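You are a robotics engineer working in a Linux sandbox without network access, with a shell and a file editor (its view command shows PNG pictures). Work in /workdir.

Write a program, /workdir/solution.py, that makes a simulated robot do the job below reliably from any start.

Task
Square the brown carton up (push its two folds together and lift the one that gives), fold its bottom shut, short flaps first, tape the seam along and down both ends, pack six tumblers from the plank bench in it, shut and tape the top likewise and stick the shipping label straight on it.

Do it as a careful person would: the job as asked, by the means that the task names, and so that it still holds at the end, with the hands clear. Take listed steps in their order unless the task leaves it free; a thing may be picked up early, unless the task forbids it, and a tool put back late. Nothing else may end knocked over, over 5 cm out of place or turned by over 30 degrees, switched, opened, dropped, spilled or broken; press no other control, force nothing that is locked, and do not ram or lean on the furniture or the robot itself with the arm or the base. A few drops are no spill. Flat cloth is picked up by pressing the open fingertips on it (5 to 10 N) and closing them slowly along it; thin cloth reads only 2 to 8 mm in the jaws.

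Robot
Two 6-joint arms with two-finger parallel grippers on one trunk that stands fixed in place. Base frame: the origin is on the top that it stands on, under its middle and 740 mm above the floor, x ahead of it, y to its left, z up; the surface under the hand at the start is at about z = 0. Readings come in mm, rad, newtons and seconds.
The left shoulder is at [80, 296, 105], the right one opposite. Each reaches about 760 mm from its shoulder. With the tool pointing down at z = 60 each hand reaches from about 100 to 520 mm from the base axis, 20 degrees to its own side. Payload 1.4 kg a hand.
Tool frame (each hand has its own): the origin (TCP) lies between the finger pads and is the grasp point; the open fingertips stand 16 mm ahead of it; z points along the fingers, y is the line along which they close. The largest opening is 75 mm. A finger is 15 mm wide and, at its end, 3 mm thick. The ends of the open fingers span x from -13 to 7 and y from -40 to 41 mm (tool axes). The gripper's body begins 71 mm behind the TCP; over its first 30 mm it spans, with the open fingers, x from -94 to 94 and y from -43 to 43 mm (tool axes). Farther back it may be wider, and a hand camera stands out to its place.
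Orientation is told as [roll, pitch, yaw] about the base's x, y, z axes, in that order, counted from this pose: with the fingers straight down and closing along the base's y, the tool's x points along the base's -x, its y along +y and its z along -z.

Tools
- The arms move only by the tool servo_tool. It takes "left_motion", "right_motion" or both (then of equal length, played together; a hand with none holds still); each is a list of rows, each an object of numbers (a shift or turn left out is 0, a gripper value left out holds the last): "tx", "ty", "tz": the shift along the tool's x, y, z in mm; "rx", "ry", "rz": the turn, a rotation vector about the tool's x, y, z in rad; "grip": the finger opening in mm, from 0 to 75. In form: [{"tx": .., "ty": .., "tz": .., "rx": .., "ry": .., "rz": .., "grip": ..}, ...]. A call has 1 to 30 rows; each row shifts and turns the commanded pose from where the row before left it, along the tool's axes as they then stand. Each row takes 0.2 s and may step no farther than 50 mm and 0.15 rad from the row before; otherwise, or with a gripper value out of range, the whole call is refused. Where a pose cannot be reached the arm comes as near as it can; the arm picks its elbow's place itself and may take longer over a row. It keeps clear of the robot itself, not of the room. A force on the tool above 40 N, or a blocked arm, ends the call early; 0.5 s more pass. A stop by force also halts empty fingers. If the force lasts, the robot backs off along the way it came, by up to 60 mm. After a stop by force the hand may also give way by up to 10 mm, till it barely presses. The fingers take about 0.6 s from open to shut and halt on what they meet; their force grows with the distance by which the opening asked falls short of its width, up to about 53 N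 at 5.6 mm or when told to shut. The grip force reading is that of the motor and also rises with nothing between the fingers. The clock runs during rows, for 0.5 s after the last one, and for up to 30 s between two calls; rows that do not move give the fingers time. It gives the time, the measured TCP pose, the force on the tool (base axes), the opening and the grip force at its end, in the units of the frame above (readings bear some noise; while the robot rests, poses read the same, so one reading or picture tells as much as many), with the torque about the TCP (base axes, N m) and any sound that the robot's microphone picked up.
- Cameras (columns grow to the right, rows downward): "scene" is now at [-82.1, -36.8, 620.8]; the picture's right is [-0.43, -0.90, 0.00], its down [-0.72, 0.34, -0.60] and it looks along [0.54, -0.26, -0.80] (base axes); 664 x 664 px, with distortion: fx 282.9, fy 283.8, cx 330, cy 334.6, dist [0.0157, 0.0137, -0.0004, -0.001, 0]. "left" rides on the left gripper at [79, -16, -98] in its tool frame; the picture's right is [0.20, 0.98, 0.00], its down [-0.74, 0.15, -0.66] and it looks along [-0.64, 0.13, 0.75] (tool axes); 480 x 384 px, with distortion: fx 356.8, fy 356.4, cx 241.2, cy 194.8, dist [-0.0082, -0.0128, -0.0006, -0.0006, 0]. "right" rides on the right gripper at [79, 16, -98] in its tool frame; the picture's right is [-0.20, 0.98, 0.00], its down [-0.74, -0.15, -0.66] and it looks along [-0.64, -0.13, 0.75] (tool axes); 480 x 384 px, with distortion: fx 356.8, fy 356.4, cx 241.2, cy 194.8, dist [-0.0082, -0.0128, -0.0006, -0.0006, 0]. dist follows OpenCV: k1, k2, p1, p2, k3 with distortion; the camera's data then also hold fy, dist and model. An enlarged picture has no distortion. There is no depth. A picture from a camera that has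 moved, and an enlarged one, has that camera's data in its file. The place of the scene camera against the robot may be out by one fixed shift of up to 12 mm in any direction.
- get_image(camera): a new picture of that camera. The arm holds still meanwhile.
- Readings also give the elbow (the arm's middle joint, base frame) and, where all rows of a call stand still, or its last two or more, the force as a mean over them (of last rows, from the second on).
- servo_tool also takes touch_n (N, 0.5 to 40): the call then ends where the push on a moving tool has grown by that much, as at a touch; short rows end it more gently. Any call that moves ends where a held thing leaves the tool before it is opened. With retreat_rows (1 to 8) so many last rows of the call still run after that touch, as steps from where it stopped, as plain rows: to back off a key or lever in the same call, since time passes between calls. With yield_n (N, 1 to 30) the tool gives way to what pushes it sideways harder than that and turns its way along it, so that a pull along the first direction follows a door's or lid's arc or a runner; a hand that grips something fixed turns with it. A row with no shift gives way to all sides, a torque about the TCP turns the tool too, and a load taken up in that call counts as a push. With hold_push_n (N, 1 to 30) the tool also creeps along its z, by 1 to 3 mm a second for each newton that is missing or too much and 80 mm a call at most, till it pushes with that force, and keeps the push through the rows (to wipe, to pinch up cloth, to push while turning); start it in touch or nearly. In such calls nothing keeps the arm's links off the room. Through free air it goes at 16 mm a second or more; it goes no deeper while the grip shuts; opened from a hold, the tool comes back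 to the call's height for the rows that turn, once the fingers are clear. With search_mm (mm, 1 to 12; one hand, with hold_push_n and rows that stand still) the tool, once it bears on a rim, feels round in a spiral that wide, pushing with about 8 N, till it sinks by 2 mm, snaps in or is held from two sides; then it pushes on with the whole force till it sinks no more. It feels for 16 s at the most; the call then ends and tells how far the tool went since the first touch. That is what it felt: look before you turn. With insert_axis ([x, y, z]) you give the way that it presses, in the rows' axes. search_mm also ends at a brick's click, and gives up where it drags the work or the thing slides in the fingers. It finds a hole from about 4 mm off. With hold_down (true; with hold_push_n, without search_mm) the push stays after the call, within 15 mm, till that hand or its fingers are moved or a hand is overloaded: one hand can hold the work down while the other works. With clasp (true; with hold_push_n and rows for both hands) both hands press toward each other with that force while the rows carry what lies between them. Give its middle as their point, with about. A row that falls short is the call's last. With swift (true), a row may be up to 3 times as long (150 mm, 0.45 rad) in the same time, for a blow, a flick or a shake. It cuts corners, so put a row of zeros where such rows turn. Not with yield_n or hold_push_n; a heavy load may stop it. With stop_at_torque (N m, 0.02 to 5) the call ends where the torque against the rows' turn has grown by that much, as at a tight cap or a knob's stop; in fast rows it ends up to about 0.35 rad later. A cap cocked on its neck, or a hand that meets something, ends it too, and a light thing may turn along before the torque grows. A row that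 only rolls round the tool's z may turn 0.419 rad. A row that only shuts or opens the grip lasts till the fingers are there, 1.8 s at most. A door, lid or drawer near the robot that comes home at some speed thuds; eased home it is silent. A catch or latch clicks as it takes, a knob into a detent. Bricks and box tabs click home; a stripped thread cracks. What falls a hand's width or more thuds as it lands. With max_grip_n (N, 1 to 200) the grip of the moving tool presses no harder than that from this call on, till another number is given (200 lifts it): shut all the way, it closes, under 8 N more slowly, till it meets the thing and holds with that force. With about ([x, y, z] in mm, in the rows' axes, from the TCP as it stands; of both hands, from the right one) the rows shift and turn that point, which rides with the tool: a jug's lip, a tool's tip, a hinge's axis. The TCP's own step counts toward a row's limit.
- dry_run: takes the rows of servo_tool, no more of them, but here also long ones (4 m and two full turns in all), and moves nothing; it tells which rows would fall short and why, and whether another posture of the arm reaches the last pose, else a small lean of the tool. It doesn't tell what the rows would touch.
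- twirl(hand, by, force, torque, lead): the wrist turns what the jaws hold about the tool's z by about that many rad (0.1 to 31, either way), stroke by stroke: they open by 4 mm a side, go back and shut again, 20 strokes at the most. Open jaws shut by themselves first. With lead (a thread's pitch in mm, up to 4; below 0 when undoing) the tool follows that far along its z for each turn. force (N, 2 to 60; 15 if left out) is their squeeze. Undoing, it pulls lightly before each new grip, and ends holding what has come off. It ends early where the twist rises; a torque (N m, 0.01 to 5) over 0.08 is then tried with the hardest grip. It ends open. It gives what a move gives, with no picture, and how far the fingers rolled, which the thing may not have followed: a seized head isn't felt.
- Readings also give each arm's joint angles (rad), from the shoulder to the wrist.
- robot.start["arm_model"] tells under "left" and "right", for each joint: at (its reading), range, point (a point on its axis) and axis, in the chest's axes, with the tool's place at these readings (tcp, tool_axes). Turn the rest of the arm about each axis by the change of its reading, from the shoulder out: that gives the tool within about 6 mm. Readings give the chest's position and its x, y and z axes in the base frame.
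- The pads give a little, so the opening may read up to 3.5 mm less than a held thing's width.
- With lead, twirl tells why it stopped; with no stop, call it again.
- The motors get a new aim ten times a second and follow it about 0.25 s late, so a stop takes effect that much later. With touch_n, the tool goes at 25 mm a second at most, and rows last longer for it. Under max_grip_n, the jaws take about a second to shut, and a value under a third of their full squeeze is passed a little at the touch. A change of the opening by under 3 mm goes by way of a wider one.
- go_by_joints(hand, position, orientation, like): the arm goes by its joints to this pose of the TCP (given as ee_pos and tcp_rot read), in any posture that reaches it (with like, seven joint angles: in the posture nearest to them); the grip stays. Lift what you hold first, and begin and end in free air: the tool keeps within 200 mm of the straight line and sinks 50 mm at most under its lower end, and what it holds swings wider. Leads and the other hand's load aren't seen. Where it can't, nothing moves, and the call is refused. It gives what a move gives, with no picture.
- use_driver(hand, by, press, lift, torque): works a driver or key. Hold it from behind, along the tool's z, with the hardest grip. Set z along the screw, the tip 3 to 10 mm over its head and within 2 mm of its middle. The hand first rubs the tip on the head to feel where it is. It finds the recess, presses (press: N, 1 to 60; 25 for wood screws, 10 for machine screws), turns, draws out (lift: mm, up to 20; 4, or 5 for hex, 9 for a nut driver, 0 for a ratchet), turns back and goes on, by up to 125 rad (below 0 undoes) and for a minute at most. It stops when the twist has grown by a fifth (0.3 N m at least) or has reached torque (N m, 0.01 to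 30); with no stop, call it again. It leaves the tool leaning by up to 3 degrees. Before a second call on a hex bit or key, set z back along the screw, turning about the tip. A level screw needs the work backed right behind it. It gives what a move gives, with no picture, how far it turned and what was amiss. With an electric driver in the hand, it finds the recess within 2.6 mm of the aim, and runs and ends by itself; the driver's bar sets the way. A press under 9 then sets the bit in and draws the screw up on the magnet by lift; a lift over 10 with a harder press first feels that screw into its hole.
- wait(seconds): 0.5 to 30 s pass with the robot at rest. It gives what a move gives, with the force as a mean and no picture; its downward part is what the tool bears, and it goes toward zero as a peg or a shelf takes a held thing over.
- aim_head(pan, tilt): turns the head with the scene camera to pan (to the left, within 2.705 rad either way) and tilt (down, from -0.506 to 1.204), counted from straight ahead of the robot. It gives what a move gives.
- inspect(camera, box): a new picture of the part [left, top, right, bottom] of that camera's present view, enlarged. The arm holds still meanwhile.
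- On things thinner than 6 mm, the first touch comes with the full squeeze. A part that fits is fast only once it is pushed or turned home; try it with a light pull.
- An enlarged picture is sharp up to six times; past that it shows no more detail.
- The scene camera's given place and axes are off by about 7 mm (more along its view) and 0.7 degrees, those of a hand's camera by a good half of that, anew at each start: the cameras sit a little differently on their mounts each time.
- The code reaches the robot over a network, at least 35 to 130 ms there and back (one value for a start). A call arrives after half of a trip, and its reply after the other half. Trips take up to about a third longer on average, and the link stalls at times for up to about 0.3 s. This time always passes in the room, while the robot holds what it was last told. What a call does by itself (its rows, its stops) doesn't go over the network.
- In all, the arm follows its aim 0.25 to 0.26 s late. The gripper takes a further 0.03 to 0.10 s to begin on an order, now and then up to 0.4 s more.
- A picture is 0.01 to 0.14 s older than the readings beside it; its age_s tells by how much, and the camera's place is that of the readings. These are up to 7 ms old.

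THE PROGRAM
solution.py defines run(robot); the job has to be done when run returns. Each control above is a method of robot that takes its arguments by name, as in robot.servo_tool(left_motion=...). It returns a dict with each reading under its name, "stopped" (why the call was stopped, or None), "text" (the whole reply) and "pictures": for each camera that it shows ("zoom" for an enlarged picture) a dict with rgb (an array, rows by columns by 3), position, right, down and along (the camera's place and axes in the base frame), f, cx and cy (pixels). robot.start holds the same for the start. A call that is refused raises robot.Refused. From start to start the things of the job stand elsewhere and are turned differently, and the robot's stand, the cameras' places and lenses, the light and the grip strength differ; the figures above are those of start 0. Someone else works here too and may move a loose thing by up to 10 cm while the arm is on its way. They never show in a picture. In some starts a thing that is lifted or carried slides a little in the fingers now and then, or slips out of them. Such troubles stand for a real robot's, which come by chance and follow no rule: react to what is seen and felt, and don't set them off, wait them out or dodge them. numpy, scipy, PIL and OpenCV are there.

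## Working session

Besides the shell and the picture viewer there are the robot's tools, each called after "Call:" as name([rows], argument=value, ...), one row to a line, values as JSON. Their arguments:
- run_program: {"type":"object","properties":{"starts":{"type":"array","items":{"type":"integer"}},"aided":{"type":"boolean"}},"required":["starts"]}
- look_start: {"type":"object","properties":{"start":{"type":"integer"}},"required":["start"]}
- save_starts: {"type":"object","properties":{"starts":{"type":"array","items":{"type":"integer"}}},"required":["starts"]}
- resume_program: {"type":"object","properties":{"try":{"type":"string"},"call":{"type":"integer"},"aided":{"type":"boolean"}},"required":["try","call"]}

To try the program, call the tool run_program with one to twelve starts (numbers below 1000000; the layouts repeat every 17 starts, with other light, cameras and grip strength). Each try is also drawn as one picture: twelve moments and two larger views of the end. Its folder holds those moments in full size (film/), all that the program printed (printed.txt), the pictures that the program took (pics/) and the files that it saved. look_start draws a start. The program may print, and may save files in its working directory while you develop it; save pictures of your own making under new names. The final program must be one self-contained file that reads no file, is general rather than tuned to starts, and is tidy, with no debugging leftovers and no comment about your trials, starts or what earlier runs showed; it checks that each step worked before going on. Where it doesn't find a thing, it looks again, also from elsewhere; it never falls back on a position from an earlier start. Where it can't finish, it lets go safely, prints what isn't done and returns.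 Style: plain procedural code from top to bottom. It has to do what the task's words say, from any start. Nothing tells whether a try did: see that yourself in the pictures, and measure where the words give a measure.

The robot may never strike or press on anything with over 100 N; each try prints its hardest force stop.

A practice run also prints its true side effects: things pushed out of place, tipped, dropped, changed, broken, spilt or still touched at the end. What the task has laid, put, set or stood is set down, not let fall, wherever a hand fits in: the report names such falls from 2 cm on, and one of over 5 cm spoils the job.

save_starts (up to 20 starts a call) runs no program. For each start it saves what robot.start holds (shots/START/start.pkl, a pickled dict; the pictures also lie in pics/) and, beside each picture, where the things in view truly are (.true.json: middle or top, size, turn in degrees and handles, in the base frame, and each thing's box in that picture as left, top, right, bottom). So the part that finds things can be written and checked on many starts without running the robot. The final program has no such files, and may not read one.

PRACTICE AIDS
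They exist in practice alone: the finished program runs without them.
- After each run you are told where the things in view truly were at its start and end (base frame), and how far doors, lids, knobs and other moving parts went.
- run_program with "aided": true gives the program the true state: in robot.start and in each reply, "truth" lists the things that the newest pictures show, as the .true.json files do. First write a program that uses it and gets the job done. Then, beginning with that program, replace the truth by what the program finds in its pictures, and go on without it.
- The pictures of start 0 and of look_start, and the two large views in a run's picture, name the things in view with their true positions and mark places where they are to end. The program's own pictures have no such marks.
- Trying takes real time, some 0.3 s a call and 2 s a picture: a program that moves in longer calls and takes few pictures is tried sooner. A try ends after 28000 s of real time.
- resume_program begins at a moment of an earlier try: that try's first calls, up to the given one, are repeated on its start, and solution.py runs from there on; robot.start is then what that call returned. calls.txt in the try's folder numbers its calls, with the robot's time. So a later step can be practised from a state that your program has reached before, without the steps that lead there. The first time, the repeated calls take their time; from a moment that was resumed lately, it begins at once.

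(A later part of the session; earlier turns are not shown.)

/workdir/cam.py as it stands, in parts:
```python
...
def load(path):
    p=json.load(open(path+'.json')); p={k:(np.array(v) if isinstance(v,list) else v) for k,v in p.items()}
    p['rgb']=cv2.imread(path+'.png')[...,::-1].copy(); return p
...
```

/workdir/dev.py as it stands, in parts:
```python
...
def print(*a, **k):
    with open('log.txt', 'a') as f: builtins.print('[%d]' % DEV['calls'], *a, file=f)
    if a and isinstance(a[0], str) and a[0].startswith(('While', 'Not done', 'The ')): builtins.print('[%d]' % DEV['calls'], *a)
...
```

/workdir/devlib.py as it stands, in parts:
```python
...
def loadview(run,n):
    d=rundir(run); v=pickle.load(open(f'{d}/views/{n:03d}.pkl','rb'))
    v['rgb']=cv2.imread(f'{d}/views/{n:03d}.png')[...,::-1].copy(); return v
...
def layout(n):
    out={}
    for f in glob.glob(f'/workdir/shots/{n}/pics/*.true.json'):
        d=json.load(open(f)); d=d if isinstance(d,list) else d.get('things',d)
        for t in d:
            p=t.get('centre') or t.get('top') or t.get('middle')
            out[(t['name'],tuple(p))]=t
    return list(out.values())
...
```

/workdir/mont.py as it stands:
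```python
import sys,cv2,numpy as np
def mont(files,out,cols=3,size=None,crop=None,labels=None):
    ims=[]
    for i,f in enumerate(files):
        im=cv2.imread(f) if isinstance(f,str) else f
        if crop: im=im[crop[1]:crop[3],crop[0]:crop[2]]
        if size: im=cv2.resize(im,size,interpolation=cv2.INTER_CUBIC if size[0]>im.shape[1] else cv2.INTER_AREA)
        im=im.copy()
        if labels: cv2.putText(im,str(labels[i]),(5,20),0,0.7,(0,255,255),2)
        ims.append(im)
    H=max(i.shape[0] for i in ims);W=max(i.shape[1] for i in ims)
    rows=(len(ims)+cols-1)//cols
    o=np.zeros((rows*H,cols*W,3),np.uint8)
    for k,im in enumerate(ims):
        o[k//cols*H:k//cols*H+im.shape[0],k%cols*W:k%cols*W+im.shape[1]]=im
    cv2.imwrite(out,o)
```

```bash
cd /workdir; cat src/z_job.py dev.py; cat e.py
```

```text
# ---------------------------------------------------------------- the job, step by step
# Each step starts from what it sees, so that it can be taken up again after a mishap.

def make_room():
    """Moves the tumblers and, if it must be, the label feeder out of the way of the carton and the hands."""
    label, berth = STATE['label'], feeder_berth()
    zones = list(WORK_ZONE)
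    if berth is not label:
        zones += [solid(T, (-50, 110), (-190, 190), (-75, 100)) for T in frames_along([label, berth], 40)]
    note_label(berth)
    zones += [solid(T, (-180, 180), (-125, 125), (0, 100)) for T in flat_route()]
    note_label(label)
    clear_tumblers(zones)
    if berth is not label:
        slide_feeder(berth, confirm_label)
        see_label()
    see_tumblers()
    clear_tumblers(zones)


def fetch_carton():
    for _ in range(4):
        distance, angle = apart(STATE['carton'], SQUARING_SITE)
        if distance < 14 and angle < 0.09:
            return
        spots = [(x, y, 13) for y in (0, 30, -30) for x in (-60, 0, -100, 60)]
        margin, way = drag_poses(flat_route(), spots, 75, ['carton'])
        print('drag', round(distance), round(np.degrees(angle)), 'margin', margin)  # DEV
        if margin < 0:
            break
        drag(way, 75, 12, 1, confirm_carton)
        note_carton(SQUARING_SITE, FLAT)
        park('right')
        see_carton()
    raise Trouble('the flat carton cannot be brought between the arms')


def square_up():
    if STATE['shape'] is FLAT:
        fetch_carton()
        flat = STATE['carton']
        square_carton()
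        note_carton(flat @ place(-65, 0, 0), TUBE)
        park('right')
        if see_carton((STATE['carton'], TUBE), (flat, FLAT)) is FLAT:
            raise Trouble('the carton has not opened')


def tip_over(before, after, site, turn, half):
    """Rolls the carton from one shape into the next, unless it has that already."""
    if STATE['shape'] is before:
        bring_carton(site, 14)
        start = STATE['carton']
        goal = pose(site[:3, 3], start[:3, :3])
        roll_over(start @ place(0, 0, turn), half, goal)
        if see_carton((goal, after), (start, before)) is before:
            raise Trouble('the carton has not turned over')


def stand_bottom_up():
    tip_over(TUBE, STANDING, STANDING_SITE, 90, 104)


def fold_bottom_short_flaps():
    bring_carton(STANDING_SITE, 14)
    fold_flap_pair(STATE['carton'] @ place(0, 0, 90), 102, 158, (52, 30), 0, 20, 138)
    see_carton((STATE['carton'], HALF_FOLDED), (STATE['carton'], STANDING))
    if min(see_flaps(0, 1)) < 66:
        raise Trouble('a short bottom flap has not stayed down')


def fold_bottom_long_flaps():
    if apart(STATE['carton'], SITE)[1] > 0.6:
        turn_by_flap(SITE)
        see_carton()
    bring_carton(SITE)
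    fold_flap_pair(STATE['carton'], 72, 162, (57, 57), 0.45, 0, 90)
    see_carton((STATE['carton'], BOTTOM_FOLDED), (STATE['carton'], HALF_FOLDED))
    if min(see_flaps(2, 3)) < 35:
        raise Trouble('a long bottom flap has not stayed down')


def tape_shut(shut, depth):
    bring_carton(SITE)
    loose = STATE['shape']
    take_gun()
    whole = tape_seam(shut, depth)
    park('left')
    put_gun_down()
    park('right')
    if see_carton((STATE['carton'], shut), (STATE['carton'], loose)) is not shut or not tape_shows() or not whole:
        raise Trouble('the tape does not run unbroken along the seam and down both ends')


def tape_bottom():
    tape_shut(BOTTOM_TAPED, 52)


def turn_upright():
    tip_over(BOTTOM_TAPED, ON_END, SITE, 0, 74)
    tip_over(ON_END, UPRIGHT, SITE, 0, 74)
    bring_carton(SITE)
    park('left', 'right')


def pack():
    see_tumblers()
    for _ in range(20):
        if len(STATE['packed']) == 6:
            return
        pack_next()
    raise Trouble('not all tumblers are packed')


def fold_top_short_flaps():
    bring_carton(SITE)
    angles = see_flaps(0, 1)
    carton = crease_top_short_flaps([h for h, angle in zip(('left', 'right'), angles) if angle < 52])
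    see_carton((carton, TOP_CREASED), (carton, UPRIGHT))
    if min(see_flaps(0, 1)) < 52:
        raise Trouble('a short top flap has not stayed down')


def fold_top():
    travel({h: 0 for h in SIDE}, **{h: at_top_end(h, STATE['carton'], -22, 46) for h in SIDE})
    hold_top_short_flaps()
    fold_top_long_flaps()
    note_carton(STATE['carton'], TOP_FOLDED)
    park('left', 'right')
    see_carton((STATE['carton'], TOP_FOLDED), (STATE['carton'], TOP_CREASED))
    if min(see_flaps(2, 3)) < 38:
        raise Trouble('a long top flap has not stayed down')


def tape_top():
    tape_shut(TOP_TAPED, 43)


def return_gun():
    home = STATE['homes']['gun']
    for _ in range(4):
        see_gun()
        distance = max(np.linalg.norm(apply(STATE['gun'], p) - apply(home, p)) for p in (0 * X, ROLL))
        print('gun from home', distance, np.degrees(apart(STATE['gun'], home)[1]))  # DEV
        if distance < 35 and apart(STATE['gun'], home)[1] < 0.3:
            return
        drag_gun(home)
    raise Trouble('the tape gun is not back in its place')


def stick_label():
    if 'labelled' not in STATE:
        see_label()
        for _ in range(3):
            margin, site, hand, pick, lay, help_poses, spot, azimuth, up = label_plan()
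            if site is STATE['carton']:
                break
            bring_carton(site)
        if margin < 0 or site is not STATE['carton']:
            raise Trouble('the hands have no room to bring the label to the carton')
        STATE['label spot'] = inverse(site) @ spot
        lay_label(hand, pick, lay, help_poses, azimuth, up)
    see_carton()
    label, size = fit_label(STATE['carton view'], STATE['carton'] @ STATE['label spot'])
    if np.abs(size - (100, 76)).max() > 15:
        raise Trouble('the label does not lie on the carton')
    smooth_label(label)
    see_carton()
    label, size = fit_label(STATE['carton view'], label)
    print('label', (inverse(STATE['carton']) @ label)[:2, 3], np.degrees(yaw_of(inverse(STATE['carton']) @ label)), size)  # DEV
    if abs(np.sin(yaw_of(inverse(STATE['carton']) @ label))) > 0.14:
        print('The label is not quite straight.')


def return_feeder():
    label, home = STATE['label'], STATE['homes']['label']
    distance = apart(label, home)[0]
    if distance > 38:
        goal = between(label, home, 1 - 20 / distance)
        outline = apply(goal, FEEDER_OUTLINE[:-4])
        here = STATE['carton']
        for site in [here] + LABEL_SITES:
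            note_carton(site, TOP_TAPED)
            if solid_distance(outline, STATE['solids']['carton']).min() > 10 and feeder_clasp(goal)[0] > 5:
                break
        note_carton(here, TOP_TAPED)
        bring_carton(site)
        slide_feeder(goal, lambda: None)


def withdraw():
    """Sets down what the hands hold and takes them clear."""
    for hand in SIDE:
        name, spot, _ = STATE['holding'].get(hand, (None, None, None))
        if name and name != 'label' and gap(hand) < 10:
            let_go(hand, 62)
            name = None
        if name is None and gap(hand) < 10:
            set_grip(hand, 20)
        STATE['command'][hand] = read_pose(hand)
        STATE['astray'].add(hand)
        if np.abs(true_joints(hand, aim(hand)) - PARKED).max() > 0.2:
            move(step=15, **{hand: max((raised(hand, aim(hand), up) for up in (60, 30, 0)), key=lambda T: reach_margin(hand, T) > 0)})
        realign(hand)
    for hand, (name, spot, _) in list(STATE['holding'].items()):
        if OTHER[hand] not in STATE['holding']:
            park(OTHER[hand])
        if name == 'gun':
            put_gun_down()
        elif name != 'label':
            put_tumbler(hand, spot)
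    park('left', 'right')


def look_again():
    """After a mishap: where the carton and the loose things are now."""
    if 'homes' in STATE:
        if STATE['shape'] is FLAT:
            note_carton(search('carton', flat_carton_in), FLAT)
        else:
            see_carton()
        if len(STATE['packed']) < 6:
            see_tumblers()
        if 'labelled' not in STATE:
            see_label()


STEPS = [(calibrate, 'calibrating the arms'), (survey, 'finding the things'), (make_room, 'making room'),
         (square_up, 'squaring the carton up'), (stand_bottom_up, 'standing it bottom up'),
         (fold_bottom_short_flaps, 'folding the short bottom flaps'), (fold_bottom_long_flaps, 'folding the long bottom flaps'),
         (tape_bottom, 'taping the bottom'), (turn_upright, 'turning the carton upright'), (pack, 'packing the tumblers'),
         (fold_top_short_flaps, 'folding the short top flaps'), (fold_top, 'folding the long top flaps'),
         (tape_top, 'taping the top'), (return_gun, 'putting the tape gun back'), (stick_label, 'sticking the label on'),
         (return_feeder, 'putting the label feeder back')]


def see_through(step, words):
    """Does a step, and takes it up again a few times where it goes wrong. Tells whether it got done."""
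    for tried in range(4):
        try:
            if tried:
                withdraw()
                look_again()
            step()
            return True
        except (Trouble, STATE['robot'].Refused) as trouble:
            print('While %s: %s' % (words, trouble))
            DEV_TROUBLE(step, tried)  # DEV
    return False


def run(robot):
    begin(robot)
    for k, (step, words) in enumerate(STEPS):
        if not see_through(step, words):
            try:
                withdraw()
            except (Trouble, robot.Refused) as trouble:
                print('The hands are not clear: %s' % trouble)
            print('Not done: ' + ', '.join(words for _, words in STEPS[k:]) + '.')
            return
    print('The carton is packed, taped and labelled.')
# ---- development harness (never part of the final program)
import pickle, time, json, os, traceback, builtins, glob
np.set_printoptions(precision=2, suppress=True, linewidth=220)
DEV = {'calls': 0, 't0': time.time(), 'troubles': 0}
SHAPES = {n: globals()[n] for n in 'FLAT TUBE STANDING HALF_FOLDED BOTTOM_FOLDED BOTTOM_TAPED ON_END UPRIGHT TOP_CREASED TOP_FOLDED TOP_TAPED'.split()}
rad = np.radians
def print(*a, **k):
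    with open('log.txt', 'a') as f: builtins.print('[%d]' % DEV['calls'], *a, file=f)
    if a and isinstance(a[0], str) and a[0].startswith(('While', 'Not done', 'The ')): builtins.print('[%d]' % DEV['calls'], *a)
class Counted:
    def __init__(s, robot): s._r = robot; s.start = robot.start; s.Refused = robot.Refused
    def __getattr__(s, name):
        f = getattr(s._r, name)
        def g(**kw):
            DEV['calls'] += 1
            r = f(**kw)
            if name == 'servo_tool':
                with open('log.pkl', 'ab') as o: pickle.dump((DEV['calls'], dict(STATE['command']), {k: v for k, v in r.items() if k != 'pictures'}), o)
                if r.get('heard') and 'rip' not in str(r['heard']): print('   HEARD', r['heard'])
            return r
        return g
def DEV_VIEW(name, view):
    os.makedirs('views', exist_ok=True)
    pickle.dump({k: v for k, v in view.items() if k != 'rgb'} | {'name': name, 'truth': STATE.get('truth'), 'hands': {h: where(h) for h in SIDE}, 'gaps': {h: gap(h) for h in SIDE}, 'carton': STATE.get('carton')}, open('views/%03d.pkl' % DEV['calls'], 'wb'))
    view['call'] = DEV['calls']
    cv2.imwrite('views/%03d.png' % DEV['calls'], view['rgb'][..., ::-1], [cv2.IMWRITE_PNG_COMPRESSION, 1])
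def shape_name(shape): return next((n for n, s in SHAPES.items() if s is shape), None)
def mark(name):
    st = {k: v for k, v in STATE.items() if k not in ('robot', 'shape', 'truth')}
    for k in ('overview', 'carton view'):
        if st.get(k): st[k] = {a: b for a, b in st[k].items() if a not in ('tones', 'card')}
    st['reading'] = {k: v for k, v in st['reading'].items() if k != 'pictures'}
    st['shape name'] = shape_name(STATE.get('shape'))
    pickle.dump((st, DEV['calls']), open('mark_%s.pkl' % name, 'wb'))
    print('MARK', name, 'clock', STATE['reading']['clock'], 'real', round(time.time() - DEV['t0']), 'cpu', round(time.process_time()))
def restore(run, name):
    st, DEV['calls'] = pickle.load(open('/workdir/runs/%s/mark_%s.pkl' % (run, name), 'rb'))
    STATE.update(st)
    if st.get('shape name'): STATE['shape'] = SHAPES[st['shape name']]
def truth(*keys):
    return [t for t in (STATE.get('truth') or []) if any(k in t['name'] for k in keys)]
def angles():
    short = lambda n: ''.join({'back': 'K', 'bottom': 'b', 'top': 't', 'flap': '', 'wall': ''}.get(w, w[0].upper()) for w in n.split()[2:]) or 'C'
    if STATE.get('truth'): print('      ', ' '.join(sorted('%s=%s' % (short(t['name']), round(t['now']) if 'now' in t else (t.get('centre') or t.get('top'), t.get('yaw'), t.get('tilt'))) for t in truth('brown carton'))).replace('.0,', ',').replace(', ', ','))
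def DEV_CARTON(frame, supports):
    print('   carton', frame[:2, 3].round(), round(np.degrees(yaw_of(frame)), 1), np.round(supports, 2)); angles()
class Halt(Exception): pass
def DEV_TROUBLE(step, tried):
    DEV['troubles'] += 1; DEV['grave'] = DEV.get('grave', 0) + ('not where' not in str(__import__('sys').exc_info()[1]))
    print(''.join(traceback.format_exc().split('\n    ')[0:0]), [f.name for f in traceback.extract_tb(__import__('sys').exc_info()[2])][1:])
    mark('trouble%d' % DEV['troubles']); look('scene')
    if 'carton' in STATE: snap()
    if DEV['grave'] >= DEV.get('halt', 99) or DEV['troubles'] > 8: raise Halt()
def snap(points=None):
    if DEV.get('snaps', True):
        v = look_at(corners(STATE['carton'], (-130, 130), (-110, 110), (0, 230)) if points is None else points); angles(); return v
def from_mark(robot, marks):
    """restores the mark that matches the moment resumed; gives its name"""
    def miss(m):
        r = pickle.load(open('/workdir/runs/%s/mark_%s.pkl' % m, 'rb'))[0]['reading']
        return abs(r['clock'] - robot.start['clock']) / 300 + sum(np.abs(np.subtract(r[h + '_joint angles'], robot.start[h + '_joint angles'])).sum() for h in SIDE)
    m = min(marks, key=miss); restore(*m); builtins.print('resumed', m, DEV['calls']); print('resumed', m)
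    return m[1]
def job(first=None, last=None):
    names = [s.__name__ for s, _ in STEPS]
    for step, words in STEPS[names.index(first) + 1 if first else 0:names.index(last) + 1 if last else None]:
        if not see_through(step, words):
            builtins.print('FAILED at', step.__name__); withdraw(); return False
        mark(step.__name__)
    return True
def run(robot):
    begin(Counted(robot))
    try:
        experiment(robot)
    except Halt:
        builtins.print('halted')
    except Exception:
        print(traceback.format_exc()); builtins.print(traceback.format_exc()[-500:])
    mark('end'); builtins.print('calls', DEV['calls'], 'clock', round(STATE['reading']['clock']), 'real', round(time.time() - DEV['t0']))
def replay_state(run, call):
    """the arms' state after a call of an earlier run"""
    with open('/workdir/runs/%s/log.pkl' % run, 'rb') as f:
        while True:
            try: n, cmd, r = pickle.load(f)
            except EOFError: break
            if n > call: break
            STATE['command'] = cmd; STATE['reading'] = r
    DEV['calls'] = call; STATE['astray'] = set()
def felt(h, point=TIP):
    q = ik(h, read_pose(h))[0]; tau = (ik(h, STATE['command'][h])[0] - q) * STIFFNESS
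    w = 1 / np.array([1, 1, 1, .15, .15, .15])
    return np.linalg.lstsq((jacobian(h, q, point)[:3] * 1e-3).T * w[:, None], tau * w, rcond=None)[0]
say = builtins.print
def experiment(robot):
    restore('063_start0','trouble2'); replay_state('063_start0',153)
    note_carton(SQUARING_SITE,FLAT)
    for name,RL,RR,pr,g in (
                       ('B',wedge(-1.36,0.8,-1),wedge(np.pi/2,0.12,1),vec(3,2,16),0),
                       ('C',wedge(-1.36,0.8,-1),leaning(np.pi/2,0.0),vec(7,0,16),40),
                       ('D',wedge(-1.36,0.16,-1),wedge(np.pi/2,0.35,1),vec(3,-25,16),50),
                       ('E',wedge(-1.36,0.16,-1),wedge(np.pi/2,0.16,1),vec(3,2,16),0),
                       ('F',wedge(-1.36,0.8,-1),wedge(np.pi/2,0.6,1),vec(3,-25,16),50)):
        see_carton(); sheet=STATE['carton']@place(0,0,90); A=sheet[:3,1]
        stop=lambda z: sheet@fingers_at((0,178,z),RL)
        lifter=lambda y,z: sheet@fingers_at((0,y,z),RR,pr)
        travel({'left':0,'right':g},left=stop(60),right=lifter(-182,60))
        move(step=15,left=stop(22),right=lifter(-182,22))
        ll,lv=feel_down('left',stop(0)),feel_down('right',lifter(-182,0),pr)+2
        move(step=3,left=pushing('left',stop(ll),-5*Z),right=lifter(-182,lv))
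        move(step=4,right=pushing('right',lifter(-165,lv),3*A,pr))
        y0=tip_in(sheet,'right',pr)[1]; out=[]; r0=None
        for f,z in ((6,0),(6,10),(8,12),(10,12),(12,12),(14,12),(16,12),(18,12)):
            move(step=8,left=pushing('left',stop(ll),-5*Z-(0.7*f*A if name in 'DE' else 0)),right=pushing('right',lifter(y0+3,lv+z),f*A+0.5*Z,pr))
            p=tip_in(sheet,'right',pr); r=np.linalg.norm(p-tip_in(sheet,'left')); r0=r0 or r
            out.append('%d:%d,%d'%(felt('right',pr)@A,r,p[2]-lv))
            if r<r0-9: break
        snap(); t=[(x['name'][13:],x.get('now')) for x in truth('left wall','back wall')]
        say(name,round(ll),round(lv),round(y0),*out,t)
        move(step=8,left=pushing('left',stop(ll),-3*Z),right=[pushing('right',lifter(y0,lv+3),2*A,pr),lifter(y0-12,lv+2)])
        move(step=15,left=shifted(stop(60),10*A),right=lifter(-190,60)); park('left','right')
```

```bash
cd /workdir; cat src/a_kin.py src/b_room.py
```

```text
import itertools

import numpy as np
import cv2
from scipy.ndimage import gaussian_filter1d, map_coordinates
from scipy.optimize import least_squares
from scipy.spatial.distance import cdist
from scipy.spatial.transform import Rotation

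# ---------------------------------------------------------------- geometry

SIDE = {'left': 1, 'right': -1}
OTHER = {'left': 'right', 'right': 'left'}
TOOL_DOWN = np.diag([-1.0, 1.0, -1.0])
Q_LOW = np.array([-2.583, -1.536, 0.035, -1.536, 0.035, -2.059])
Q_HIGH = np.array([3.019, 2.059, 3.054, 1.536, 3.107, 2.059])
UPPER_ARM, FOREARM, FOREARM_BEND, WRIST, HAND, CRANK = 264.0, 252.2, 0.2402, 74.0, 166.3, 44.0
X, Y, Z = np.eye(3)
TIP = np.array([3.0, 0.0, 16.0])


def vec(*values):
    return np.array(values, float)


def unit(v):
    return np.asarray(v, float) / np.linalg.norm(v)


def wrap(angle):
    return (angle + np.pi) % (2 * np.pi) - np.pi


def rx(a):
    c, s = np.cos(a), np.sin(a)
    return np.array([[1, 0, 0], [0, c, -s], [0, s, c]])


def ry(a):
    c, s = np.cos(a), np.sin(a)
    return np.array([[c, 0, s], [0, 1, 0], [-s, 0, c]])


def rz(a):
    c, s = np.cos(a), np.sin(a)
    return np.array([[c, -s, 0], [s, c, 0], [0, 0, 1]])


def turn_matrix(rotvec):
    return cv2.Rodrigues(np.asarray(rotvec, float))[0]


def turn_vector(R):
    return Rotation.from_matrix(R).as_rotvec()


def pose(position=(0, 0, 0), R=None):
    T = np.eye(4)
    T[:3, 3] = position
    if R is not None:
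        T[:3, :3] = R
    return T


def place(x, y, degrees):
    return pose((x, y, 0), rz(np.radians(degrees)))


def yaw_of(T):
    return np.arctan2(T[1, 0], T[0, 0])


def inverse(T):
    return pose(-T[:3, :3].T @ T[:3, 3], T[:3, :3].T)


def apply(T, points):
    return np.asarray(points, float) @ T[:3, :3].T + T[:3, 3]


def shifted(T, by):
    return pose(T[:3, 3] + by, T[:3, :3])


def tool_axes(along, closing):
    """Tool orientation from the fingers' direction and their closing line."""
    z = unit(along)
    y = unit(closing - np.dot(closing, z) * z)
    return np.column_stack([np.cross(y, z), y, z])


def leaning(azimuth, tilt):
    """Fingers that point down and, by tilt, toward the azimuth; their closing line stays level."""
    return rz(azimuth) @ ry(-tilt) @ TOOL_DOWN


def fingers_at(tip, R, point=TIP):
    return pose(np.asarray(tip, float) - R @ point, R)


def on_wall(spot, inward, twist, lean):
    """Both fingertips on an upright wall, their line twisted from level and the hand leaning over it."""
    closing = turn_matrix(twist) @ np.cross(Z, inward)
    return fingers_at(spot, tool_axes(np.cos(lean) * inward + np.sin(lean) * np.cross(closing, inward), closing))


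def arm_chain(hand, q):
    """Tool pose and the shoulder, elbow, two wrist points and the wrist motor's end for joint angles q."""
    s = -SIDE[hand]
    swing = rz(s * q[0])
    shoulder = vec(60, 300 * SIDE[hand], 105.1) + 20 * swing[:, 0]
    elbow = shoulder + UPPER_ARM * swing @ ry(q[1])[:, 2]
    knuckle = elbow + FOREARM * swing @ ry(q[1] + q[2] - FOREARM_BEND)[:, 2]
    B = swing @ ry(q[1] + q[2] + q[3])
    wrist = knuckle + WRIST * B[:, 2]
    R = B @ rx(s * (q[4] - np.pi / 2)) @ rz(s * q[5])
    return pose(wrist + R @ [CRANK, 0, HAND], R), np.array([shoulder, elbow, knuckle, wrist, wrist - 72 * B[:, 0]])


def fk(hand, q):
    return arm_chain(hand, q)[0]


def ik(hand, T):
    """Joint angles for a tool pose, and their least distance from a limit (below 0: out of reach)."""
    s = -SIDE[hand]
    w = T[:3, 3] - T[:3, :3] @ [CRANK, 0, HAND] - [60, 300 * SIDE[hand], 105.1]
    swing = np.arctan2(w[1], w[0])
    M = rz(-swing) @ T[:3, :3]
    side, pitch = -np.arcsin(np.clip(M[1, 2], -1, 1)), np.arctan2(M[0, 2], M[2, 2])
    N = (ry(pitch) @ rx(side)).T @ M
    u, v = np.hypot(w[0], w[1]) - 20 - WRIST * np.sin(pitch), w[2] - WRIST * np.cos(pitch)
    c = (u * u + v * v - UPPER_ARM ** 2 - FOREARM ** 2) / (2 * UPPER_ARM * FOREARM)
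    bend = np.arccos(np.clip(c, -1, 1))
    q2 = np.arctan2(u, v) - np.arctan2(FOREARM * np.sin(bend), UPPER_ARM + FOREARM * np.cos(bend))
    q3 = bend + FOREARM_BEND
    q = vec(s * swing, q2, q3, wrap(pitch - q2 - q3), np.pi / 2 + s * side, s * np.arctan2(N[1, 0], N[0, 0]))
    return q, min((q - Q_LOW).min(), (Q_HIGH - q).min(), 4 * (1 - c))


def gravity_load(hand, q):
    """Rough torque (N m) that the arm's own weight puts on each joint."""
    T, (shoulder, elbow, knuckle, wrist, _) = arm_chain(hand, q)
    places = np.array([(shoulder + elbow) / 2, (elbow + knuckle) / 2, (knuckle + wrist) / 2, wrist,
                       wrist + T[:3, :3] @ [5, 0, 80]])
    weights = 9.81e-3 * vec(1.2, 1.0, 0.45, 0.4, 0.7)
    swing = rz(-SIDE[hand] * q[0])
    load = np.zeros(6)
    for joint, first, point in ((1, 0, shoulder), (2, 1, elbow), (3, 2, knuckle)):
        load[joint] = weights[first:] @ ((places[first:] - point) @ swing[:, 0])
    return load


# ---------------------------------------------------------------- room to move

def hand_points(hand, opening):
    """Points on the outline of a gripper and its camera, in the tool's frame."""
    points = []
    for s in (1, -1):
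        for x, z, thick in ((7, 16, 2), (-4, 16, 2), (7, -15, 7), (-35, -15, 7), (7, -40, 18), (-62, -42, 18),
                            (-92, -58, 27), (-45, -58, 27), (7, -58, 27)):
            points += [(x, s * opening / 2, z), (x, s * min(opening / 2 + thick, 56), z)]
        points += [(x, s * 43, z) for x in (-92, -45, 5) for z in (-70, -95)]
    points += [(-CRANK + 30 * np.cos(a), 30 * np.sin(a), z) for a in np.arange(8) * np.pi / 4 for z in (-120, -155, -190)]
    side = -16 * SIDE[hand]
    points += [vec(90, side, -116) + 18 * s * axis for s in (1, -1) for axis in np.eye(3)]
    return np.array(points + [(x, side / 2, -123) for x in (10, 35, 60)], float)


def line_distance(points, a, b):
    share = np.clip((points - a) @ (b - a) / ((b - a) @ (b - a)), 0, 1)
    return np.linalg.norm(points - a - share[:, None] * (b - a), axis=1).min()


def postures(hand, T, outline):
    """Points of a hand and its arm, as they truly stand and as the robot reckons them, with the thickness around each."""
    q = true_joints(hand, T)
    clouds = []
    for angles, shift in ((q, STATE['shift'][hand]), (q - joint_error(hand, q), 0)):
        tool, joints = arm_chain(hand, angles)
        arm = joints[:-1, None] + np.linspace(0, 1, 6)[:, None] * np.diff(joints, axis=0)[:, None]
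        clouds.append(np.vstack([arm.reshape(-1, 3), apply(tool, outline)]) + shift)
    return clouds, np.r_[np.full(24, 36), np.zeros(len(outline))]


def body_room(hand, clouds):
    margin, foot = np.inf, vec(60, 300 * SIDE[hand], 0)
    for cloud, shift in zip(clouds, (STATE['shift'][hand], 0)):
        arm, points = cloud[:24], cloud[24:]
        margin = min(margin, line_distance(points - shift, foot, foot + 110 * Z) - 80,
                     line_distance(points, arm[0], arm[5]) - 62, line_distance(points, 0 * Z, 600 * Z) - 32,
                     line_distance(points, 0 * Z, 30 * Z) - 55, line_distance(arm, 0 * Z, 600 * Z) - 62)
    return margin


def bench_room(cloud, outline):
    return min(cloud[24:][outline[:, 2] < -30, 2].min() - 5, cloud[12:24, 2].min() - 45)


def room(hand, T, outline):
    """The least of a pose's margins, in mm: to the bench, to the robot's own body and (scaled) to the joints' limits."""
    margin = 100 * reach_margin(hand, T)
    if margin < 0:
        return margin
    clouds = postures(hand, T, outline)[0]
    return min(margin, body_room(hand, clouds), bench_room(clouds[0], outline))


def pushing_room(hand, T, push, opening=0):
    """The margin to the robot's own body and to the joints' limits of the aim for a push."""
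    T = pushing(hand, T, push)
    return min(100 * reach_margin(hand, T) + 15, body_room(hand, postures(hand, T, hand_points(hand, opening))[0][1:] * 2))


def raised(hand, T, height):
    """The pose that much higher, leaning away from the arm's base as little as the wrist allows."""
    across = unit(np.cross(T[:3, 3] - [60, 300 * SIDE[hand], 0], Z))
    poses = [pose(T[:3, 3] + height * Z, turn_matrix(tilt * across) @ T[:3, :3]) for tilt in np.arange(0, 0.8, 0.04)]
    return next((U for U in poses if reach_margin(hand, U) > 0.08), poses[0])


def solid(frame, *spans):
    """A box, given by its spans along the frame's axes."""
    return inverse(frame @ pose(np.mean(spans, 1))), np.ptp(spans, axis=1) / 2


def solid_distance(points, box):
    over = np.abs(apply(box[0], points)) - box[1]
    return np.linalg.norm(np.maximum(over, 0), axis=-1) + np.minimum(over.max(-1), 0)


def arm_at(hand, T=None, opening=None):
    """The points of an arm, for the other one to keep clear of."""
    return postures(hand, aim(hand) if T is None else T, hand_points(hand, gap(hand) if opening is None else opening))


def clearance(hand, T, outline, ignore=(), other=None, floor=-np.inf):
    """Like room, and also to the things on the bench, to the other arm, and of the lowest point to a floor."""
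    margin = 100 * reach_margin(hand, T)
    if margin < 0:
        return margin - 30
    clouds, thick = postures(hand, T, outline)
    margin = min(margin + 15, body_room(hand, clouds), bench_room(clouds[0], outline))
    load = apply(T, STATE['held'][hand])
    points, around = np.vstack([clouds[0], load]), np.r_[thick, np.zeros(len(load))]
    margin = min(margin, points[:, 2].min() - floor)
    for name, box in STATE['solids'].items():
        if name not in ignore:
            margin = min(margin, (solid_distance(points, box) - around).min())
    if other is not None:
        for own, size, theirs in ((points, around, other[0][0]), (clouds[1], thick, other[0][1])):
            margin = min(margin, (cdist(own, theirs) - size[:, None] - other[1]).min() - 10)
    return margin


def joint_ways(first, last):
    """Lists of joint angles to pass: straight, then more and more raised, then by ever wider detours."""
    yield [first, last]
    lift = vec(0, 1, 1, 1, 1, 0)
    for up, over in sorted(itertools.product((0, 0.3, 0.6, 1), repeat=2), key=sum)[1:]:
        yield [first] + [q + share * lift * (PARKED - q) for q, share in ((first, up), (last, over)) if share] + [last]
    chance = np.random.default_rng(0)
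    for spread in np.linspace(0.15, 0.7, 300):
        vias = first + np.outer((0.3, 0.7), last - first) + spread * (chance.normal(size=6) + chance.normal(size=(2, 6)) / 2)
        yield [first, *np.clip(vias, Q_LOW + 0.25, Q_HIGH - 0.25), last]


def plan_way(hand, goal, opening, other):
    """The first of these ways that keeps 25 mm from everything, or as much as its ends allow."""
    outline = hand_points(hand, opening)
    ends = [(T[:3, 3], clearance(hand, T, outline, other=other, floor=0)) for T in (aim(hand), goal)]
    best = (-np.inf, None)
    for way in joint_ways(true_joints(hand, aim(hand)), true_joints(hand, goal)):
        spare = np.inf
        for q in np.vstack([np.linspace(a, b, 2 + int(np.abs(b - a).max() / 0.07))[1:] for a, b in zip(way, way[1:])]):
            T = true_pose(hand, q)
            needed = min(25, *(margin - 4 + 0.15 * np.linalg.norm(T[:3, 3] - end) for end, margin in ends))
            spare = min(spare, clearance(hand, T, outline, other=other, floor=0) - needed)
            if spare < best[0]:
                break
        best = max(best, (spare, way), key=lambda option: option[0])
        if spare >= 0:
            break
    if best[0] < 0 or min(m for _, m in ends) < 8: print('   tight way', hand, round(best[0]), [round(m) for _, m in ends])  # DEV
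    if best[0] < -18:
        raise Trouble('no free way for the %s arm' % hand)
    return joint_path(hand, best[1])


def travel(grips=None, **goals):
    """Takes one hand or both through free air to poses that may lie far off."""
    paths = {}
    for hand, goal in goals.items():
        if reach_margin(hand, goal) < 0:
            raise Trouble('the %s hand cannot reach its goal' % hand)
        opening = max((grips or {}).get(hand, 0), gap(hand))
        paths[hand] = plan_way(hand, goal, opening, None if OTHER[hand] in goals else arm_at(OTHER[hand]))
    count = max(map(len, paths.values()))
    paths = {h: p + p[-1:] * (count - len(p)) for h, p in paths.items()}
    if len(paths) == 2 and min(clearance('left', A, hand_points('left', 75), STATE['solids'], arm_at('right', B, 75))
                               for A, B in list(zip(paths['left'], paths['right']))[2:-2] or [goals.values()]) < 0:
        for hand, goal in goals.items():
            travel(grips, **{hand: goal})
    else:
        play(paths, grips)
    for hand in goals:
        realign(hand)


def park(*hands):
    goals = {h: true_pose(h, PARKED) for h in hands if np.abs(true_joints(h, aim(h)) - PARKED).max() > 0.05}
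    if goals:
        travel(**goals)


def roomiest(hand, ways, opening=0, ignore=(), other=None, extra=lambda T: np.inf, ample=25):
    """Of several lists of poses, the first with ample clearance or else the clearest, and its margin."""
    outline = hand_points(hand, opening)
    best = (-np.inf, None)
    for way in ways:
        margin = ample
        for T in way:
            margin = min(margin, clearance(hand, T, outline, ignore, other), extra(T))
            if margin <= best[0]:
                break
        else:
            best = (margin, way)
            if margin >= ample:
                break
    return best
```

```bash
cd /workdir; cat runs/064_start0/printed.txt runs/065_start0/printed.txt; cat shots/0/*scene*.true.json | python3 -c "
import json,sys
d=json.load(sys.stdin)
for t in (d if isinstance(d,list) else d.get('things',d)):
    if 'carton' in t['name']: print(t)
"; ls runs/065_start0 runs/065_start0/views; cat devlib.py | head -80
```

```text
A -159 6:334,0 5:334,7 7:333,10 9:333,12 10:332,13 12:331,14 13:330,14 15:331,15 [('left wall', 2.0), ('back wall', 178.0)]
Traceback (most recent call last):
  File "solution.py", line 2519, in run
    experiment(robot)
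    ~~~~~~~~~~^^^^^^^
  File "solution.py", line 2554, in experiment
    ll,lv=feel_down('left'),feel_down('right',pr)+2
          ~~~~~~~~~^^^^^^^^
  File "solution.py", line 340, in feel_down
    raise Trouble('the %s hand does not feel the bench' % hand)
<run_path>.Trouble: the left hand does not feel the bench

calls 178 clock 312 real 273
B -1 -2 -158 6:336,1 5:336,8 7:336,10 9:335,12 11:334,13 13:334,13 15:333,14 16:333,14 [('left wall', 2.0), ('back wall', 178.0)]
C 5 5 -147 0:289,3 0:286,10 0:273,14 [('back wall', 178.0), ('left wall', 2.0)]
D -2 -1 -157 7:333,3 5:334,8 7:333,10 9:332,11 11:332,12 13:331,12 15:330,12 17:329,12 [('left wall', 2.0), ('back wall', 178.0)]
E -2 -1 -159 7:334,3 6:335,8 7:334,10 9:333,11 12:332,11 14:332,12 16:331,12 18:330,13 [('left wall', 2.0), ('back wall', 178.0)]
F 59 18 -158 21:322,40 18:319,49 20:313,56 21:306,62 [('back wall', 178.0), ('left wall', 2.0)]
calls 244 clock 429 real 185
runs/065_start0:
calls.txt
film
film.png
log.pkl
log.txt
mark_end.pkl
pics
printed.txt
solution.py
views

runs/065_start0/views:
154.pkl
154.png
169.pkl
169.png
173.pkl
173.png
184.pkl
184.png
189.pkl
189.png
204.pkl
204.png
208.pkl
208.png
223.pkl
223.png
227.pkl
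227.png
239.pkl
239.png
import glob,pickle,sys
exec(''.join(open(f).read() for f in sorted(glob.glob('/workdir/src/*.py'))))
np.set_printoptions(precision=2,suppress=True,linewidth=220)
from mont import mont
def rundir(r): return sorted(glob.glob(f'/workdir/runs/{r}*'))[-1]
def loadview(run,n):
    d=rundir(run); v=pickle.load(open(f'{d}/views/{n:03d}.pkl','rb'))
    v['rgb']=cv2.imread(f'{d}/views/{n:03d}.png')[...,::-1].copy(); return v
def viewlist(run): return sorted(int(f.split('/')[-1][:-4]) for f in glob.glob(rundir(run)+'/views/*.pkl'))
def down(yaw=0, tilt=0, az=None):
    az = yaw if az is None else az
    return rz(az) @ ry(-tilt) @ rz(yaw - az) @ TOOL_DOWN
def logs(run):
    out=[]
    with open(rundir(run)+'/log.pkl','rb') as f:
        while True:
            try: out.append(pickle.load(f))
            except EOFError: return out
rad=np.radians
def blank(): STATE.update(sag=np.zeros(6), load={h:(0,None) for h in SIDE}, offset={h:np.zeros(6) for h in SIDE}, shift={h:np.zeros(3) for h in SIDE},held={h:np.zeros((0,3)) for h in SIDE},solids={})
def dense(hand,g):
    P=hand_points(hand,g); ex=[]
    for s in (1,-1):
        prof=[(16,2,-4),(0,4.5,-19),(-15,7,-35),(-28,12,-48),(-42,18,-62),(-50,22,-77),(-58,27,-92),(-70,27,-92)]
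        ex+=[(x,s*min(g/2+th,56),z) for z,th,x0 in prof for x in np.linspace(x0,7,6)]
        ex+=[(x,s*43,z) for z in (-75,-95) for x in np.linspace(-92,5,6)]
    return np.vstack([P,ex])
def forces(run,mark='end',lo=0,hi=9999,point=TIP):
    st,_=pickle.load(open(rundir(run)+'/mark_%s.pkl'%mark,'rb')); STATE.update(st)
    for n,cmd,r in logs(run):
        if not lo<=n<=hi: continue
        out=[]
        for h in SIDE:
            qc=ik(h,cmd[h])[0]; q=ik(h,read_pose(h,r))[0]; tau=(qc-q)*STIFFNESS
            J=jacobian(h,q,point)[:3]*1e-3; w=1/np.array([1,1,1,.15,.15,.15])
            F=np.linalg.lstsq(J.T*w[:,None],tau*w,rcond=None)[0]
            out.append('%s tip %s F %s'%(h[0],apply(to_true(h,read_pose(h,r)),point).round(),F.round(1)))
        print(n,' | '.join(out))
import json
def layout(n):
    out={}
    for f in glob.glob(f'/workdir/shots/{n}/pics/*.true.json'):
        d=json.load(open(f)); d=d if isinstance(d,list) else d.get('things',d)
        for t in d:
            p=t.get('centre') or t.get('top') or t.get('middle')
            out[(t['name'],tuple(p))]=t
    return list(out.values())
def named(L,name): return [t for t in L if t['name']==name]
SURVEY=[0,1,2,3,4,6,7,9,10,12,14,16]
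def sv(n,call): return loadview('059_start%d'%n if n!=1 else '059_start1/../059_start1',call)
def rundir(r):
    return '/workdir/runs/'+r if os.path.isdir('/workdir/runs/'+r) else sorted(glob.glob(f'/workdir/runs/{r}*'))[-1]
import os
def state(run,mark='end'): STATE.update(pickle.load(open(rundir(run)+'/mark_%s.pkl'%mark,'rb'))[0])
def all_truth(run):
    out={}
    for c in viewlist(run):
        v=pickle.load(open(f'{rundir(run)}/views/{c:03d}.pkl','rb'))
        for t in v['truth'] or []: out[(t['name'],tuple(t.get('centre') or t.get('top') or t.get('middle')))]=t
    return list(out.values())
DEV_SCORES=[]
def survey(n):
    r='059_start%d'%n; state(r); V={c:loadview(r,c) for c in viewlist(r) if c>50 or c<9}
    for c,v in V.items():
        if c<9: v['T']=v['T']@STATE['scene_fix']
    STATE['bench hue']={'scene':bench_hue([V[51]])}
    return V,all_truth(r)
def err(T,t,dyaw=0,local=(0,0,0)):
    C=pose((*t['centre'][:2],0),rz(rad(t['yaw']+dyaw)))@pose(local); E=inverse(C)@T
    return np.round([E[0,3],E[1,3],np.degrees(yaw_of(E))],1)
def draw(view,pieces,col=(255,0,0)):
    im=view.setdefault('drawn',view['rgb'].copy())
    for a,b in project(view,pieces): cv2.line(im,tuple(np.int32(a*8)),tuple(np.int32(b*8)),col,1,cv2.LINE_AA,3)
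    return im[...,::-1]cat: 'shots/0/*scene*.true.json': No such file or directory
Traceback (most recent call last):
  File "<string>", line 3, in <module>
    d=json.load(sys.stdin)
json.decoder.JSONDecodeError: Expecting value: line 1 column 1 (char 0)
```

```bash
cd /workdir; python3 -c "
from devlib import *
for t in layout(0):
    if 'carton' in t['name']: print(t)
v=loadview('065_start0',169)
for t in v['truth']:
    if 'carton' in t['name']: print(t)
"; awk '/^def experiment/{p=1} p' runs/020_start2/solution.py; cat runs/020_start2/printed.txt | head -60
```

```text
{'name': 'brown carton inside', 'top': [215.0, -459.0, 74.0], 'size': [188.0, 128.0], 'yaw': -48.0}
{'name': 'brown carton front top flap', 'centre': [306.0, -379.0, 2.0], 'handles': [[326.0, -361.0, 2.0]], 'moves': 'turns', 'axis': [0.66, -0.75, 0.0], 'pivot': [279.0, -402.0, 2.0], 'now': 0.0, 'shut_open': [90.0, 0.0]}
{'name': 'brown carton left top flap', 'centre': [283.0, -359.0, 8.0], 'handles': [[303.0, -341.0, 8.0]], 'moves': 'turns', 'axis': [-0.66, 0.75, -0.03], 'pivot': [256.0, -383.0, 8.0], 'now': 0.0, 'shut_open': [90.0, 0.0]}
{'name': 'brown carton back top flap', 'centre': [399.0, -483.0, 11.0], 'handles': [[419.0, -465.0, 11.0]], 'moves': 'turns', 'axis': [-0.66, 0.75, 0.0], 'pivot': [372.0, -507.0, 11.0], 'now': 0.0, 'shut_open': [90.0, 0.0]}
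{'name': 'brown carton left wall', 'centre': [225.0, -410.0, 8.0], 'moves': 'turns', 'axis': [-0.75, -0.66, 0.0], 'pivot': [272.0, -463.0, 9.0], 'now': 2.0, 'shut_open': [90.0, 0.0]}
{'name': 'brown carton back wall', 'centre': [338.0, -537.0, 11.0], 'moves': 'turns', 'axis': [-0.75, -0.66, 0.0], 'pivot': [405.0, -612.0, 9.0], 'now': 178.0, 'shut_open': [90.0, 0.0]}
{'name': 'brown carton left bottom flap', 'centre': [167.0, -462.0, 8.0], 'handles': [[162.0, -497.0, 9.0]], 'moves': 'turns', 'axis': [0.66, -0.75, 0.03], 'pivot': [194.0, -438.0, 8.0], 'now': 0.0, 'shut_open': [90.0, 0.0]}
{'name': 'brown carton front bottom flap', 'centre': [184.0, -487.0, 2.0], 'handles': [[142.0, -481.0, 2.0]], 'moves': 'turns', 'axis': [-0.66, 0.75, 0.0], 'pivot': [211.0, -463.0, 2.0], 'now': 0.0, 'shut_open': [90.0, 0.0]}
{'name': 'brown carton', 'centre': [206.0, 82.0, 6.0], 'size': [200.0, 91.0, 4.0], 'yaw': -94.0, 'tilt': 2, 'foot_top_z': [1.0, 12.0]}
{'name': 'brown carton inside', 'top': [166.0, 86.0, 78.0], 'size': [188.0, 128.0], 'yaw': -94.0}
{'name': 'brown carton left wall', 'centre': [208.0, 112.0, 12.0], 'moves': 'turns', 'axis': [-1.0, 0.07, -0.01], 'pivot': [203.0, 42.0, 15.0], 'now': 2.0, 'shut_open': [90.0, 0.0]}
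{'name': 'brown carton back wall', 'centre': [196.0, -58.0, 19.0], 'moves': 'turns', 'axis': [-1.0, 0.07, -0.01], 'pivot': [189.0, -157.0, 20.0], 'now': 178.0, 'shut_open': [90.0, 0.0]}
{'name': 'brown carton left bottom flap', 'centre': [130.0, 117.0, 11.0], 'handles': [[102.0, 97.0, 12.0]], 'moves': 'turns', 'axis': [-0.07, -1.0, 0.06], 'pivot': [166.0, 115.0, 12.0], 'now': 0.0, 'shut_open': [90.0, 0.0]}
{'name': 'brown carton left top flap', 'centre': [285.0, 107.0, 13.0], 'handles': [[312.0, 105.0, 13.0]], 'moves': 'turns', 'axis': [0.07, 1.0, -0.06], 'pivot': [249.0, 109.0, 12.0], 'now': 0.0, 'shut_open': [90.0, 0.0]}
{'name': 'brown carton back top flap', 'centre': [277.0, -63.0, 20.0], 'handles': [[305.0, -65.0, 20.0]], 'moves': 'turns', 'axis': [0.07, 1.0, -0.03], 'pivot': [242.0, -61.0, 20.0], 'now': 0.0, 'shut_open': [90.0, 0.0]}
{'name': 'brown carton back bottom flap', 'centre': [115.0, -52.0, 19.0], 'handles': [[86.0, -83.0, 19.0]], 'moves': 'turns', 'axis': [-0.07, -1.0, 0.03], 'pivot': [151.0, -55.0, 19.0], 'now': 0.0, 'shut_open': [90.0, 0.0]}
{'name': 'brown carton front bottom flap', 'centre': [125.0, 87.0, 6.0], 'handles': [[100.0, 121.0, 5.0]], 'moves': 'turns', 'axis': [0.07, 1.0, -0.03], 'pivot': [160.0, 85.0, 6.0], 'now': 0.0, 'shut_open': [90.0, 0.0]}
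def experiment():
    restore('009_start2','dragged')
    RL=wedge(rad(-78),0.8,-1); RR=wedge(rad(90),0.35,1); F=(3,-25,16)
    x=192
    goto({'left':0,'right':50},left=tipped((x,156,60),RL),right=at((x,-198,60),RR,F))
    move(left=tipped((x,156,20),RL),right=at((x,-198,20),RR,F),step=15)
    zl=feel('left',-35*Z)[2]; zr=feel('right',-35*Z,y=-25)[2]
    move(left=pushing('left',tipped((x,156,zl),RL),(0,0,-5)),right=at((x,-198,zr+2),RR,F),step=3)
    arc=lambda a,fy,fz,dz=0: pushing('right',at(vec(x,-48-140*np.cos(rad(a)),140*np.sin(rad(a))+dz),RR,F),(0,fy,fz),F)
    def go(*ap,step=8):
        move(right=[arc(*p) for p in ap],step=step); snap(); show('right')
    go((0,3,0,zr+2),(0,14,1,zr+2),(5,18,2))
    go((10,18,2,-2),(15,15,1,-4))
    go((20,12,1,-5),(30,10,0,-6),(45,8,0,-8))
    go((60,7,-1,-10),(75,6,-2,-10),(90,6,-4,-10),(100,4,-8,-10))
    move(left=shifted(aim('left'),vec(0,40,30))); move(left=shifted(aim('left'),vec(30,0,60))); swing(left=PARKED); snap()
    go((110,3,-8,-10),(120,2,-8,-10),(135,3,-12,-10))
    go((120,0,-4,-10),(105,0,-2,-10),(90,0,0,-5),(85,-2,2,20))
    swing(right=PARKED); snap()
   STOP []
feel left [190.  156.1   7.4] True
   STOP []
feel right [ 191.2 -199.2    0.5] True
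   C=([164,54,5.0],-89,2) Ft=0.1 I=([124,56,77.0],-89,None) K=178.0 Kb=0.0 Kt=0.0 L=2.0 Lb=0.0 Lt=0.0
 right p [ 198.7 -161.2   41.8] p-cmd [ -9.6 -36.5 -22.1] rot [-11.8   1.5  -0.9] F [  0.3 -10.9  -2.1] gap 50.8 4.1
   C=([165,56,11.0],-89,5) Ft=0.1 I=([125,61,83.0],-89,None) K=178.0 Kb=0.0 Kt=0.0 L=2.0 Lb=0.0 Lt=0.0
 right p [ 199.7 -158.9   60.8] p-cmd [ -6.2 -31.1 -16.9] rot [-9.7  0.6 -0.6] F [ -2.6 -11.3  -2.2] gap 50.7 3.9
   C=([165,58,26.0],-89,14) Ft=0.1 I=([124,75,96.0],-89,None) K=178.0 Kb=2.2 Kt=0.0 L=2.0 Lb=0.0 Lt=0.0
 right p [ 197.6 -146.8  109.5] p-cmd [ -4.  -39.5 -16.1] rot [-11.5  -0.2  -0.2] F [  0.7 -11.5   0.2] gap 50.8 4.8
   C=([167,54,3.0],-88,1) Ft=0.9 I=([127,52,75.0],-88,None) K=75.4 Kt=0.0 L=104.6 Lt=-1.3 R=104.6 Rt=-0.0
 right p [197.    1.5 148.8] p-cmd [-0.8  1.4 10. ] rot [ 1.7 -0.5  0.2] F [ 0.3 -2.4  4.7] gap 50.5 1.3
   STOP ["left hand out of reach, approached as far as the arm can: row 1 (row 1: the arm would meet the robot's body; short by 17.0 mm and 0.017 rad)"]
   C=([175,53,2.0],-95,0) Ft=0.9 I=([136,56,74.0],-95,None) K=73.6 Kb=1.4 Kt=0.0 R=106.4 Rb=-1.4 Rt=-0.0
   C=([180,45,3.0],-99,2) Ft=2.3 I=([144,51,77.0],-99,None) K=45.0 Kb=-1.9 Kt=0.0 R=135.0 Rb=-1.3 Rt=-0.0
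 right p [205.4  47.1 113.2] p-cmd [ 10.2 -16.2  30.7] rot [ 0.7 -2.  -0.9] F [  1.8 -12.4  13.1] gap 49.9 0.1
   Ft=1.3 I=([142,54,74.0],-100,None) K=95.8 Kb=-1.3 Kt=0.0 L=84.2 Lt=0.8 R=84.2 Rb=-1.3
 right p [194.7 -45.8 181.8] p-cmd [ 1.6  1.4 -2.8] rot [-0.5 -0.1  0.1] F [1.4 3.3 1.1] gap 50.0 0.0
   I=([142,54,74.0],-100,None) K=95.9 Kb=-1.3 Kt=0.0 L=84.1 Lb=1.4 Lt=0.8 Rt=-0.0
MARK end call 123 clock 220.7 real 51
```

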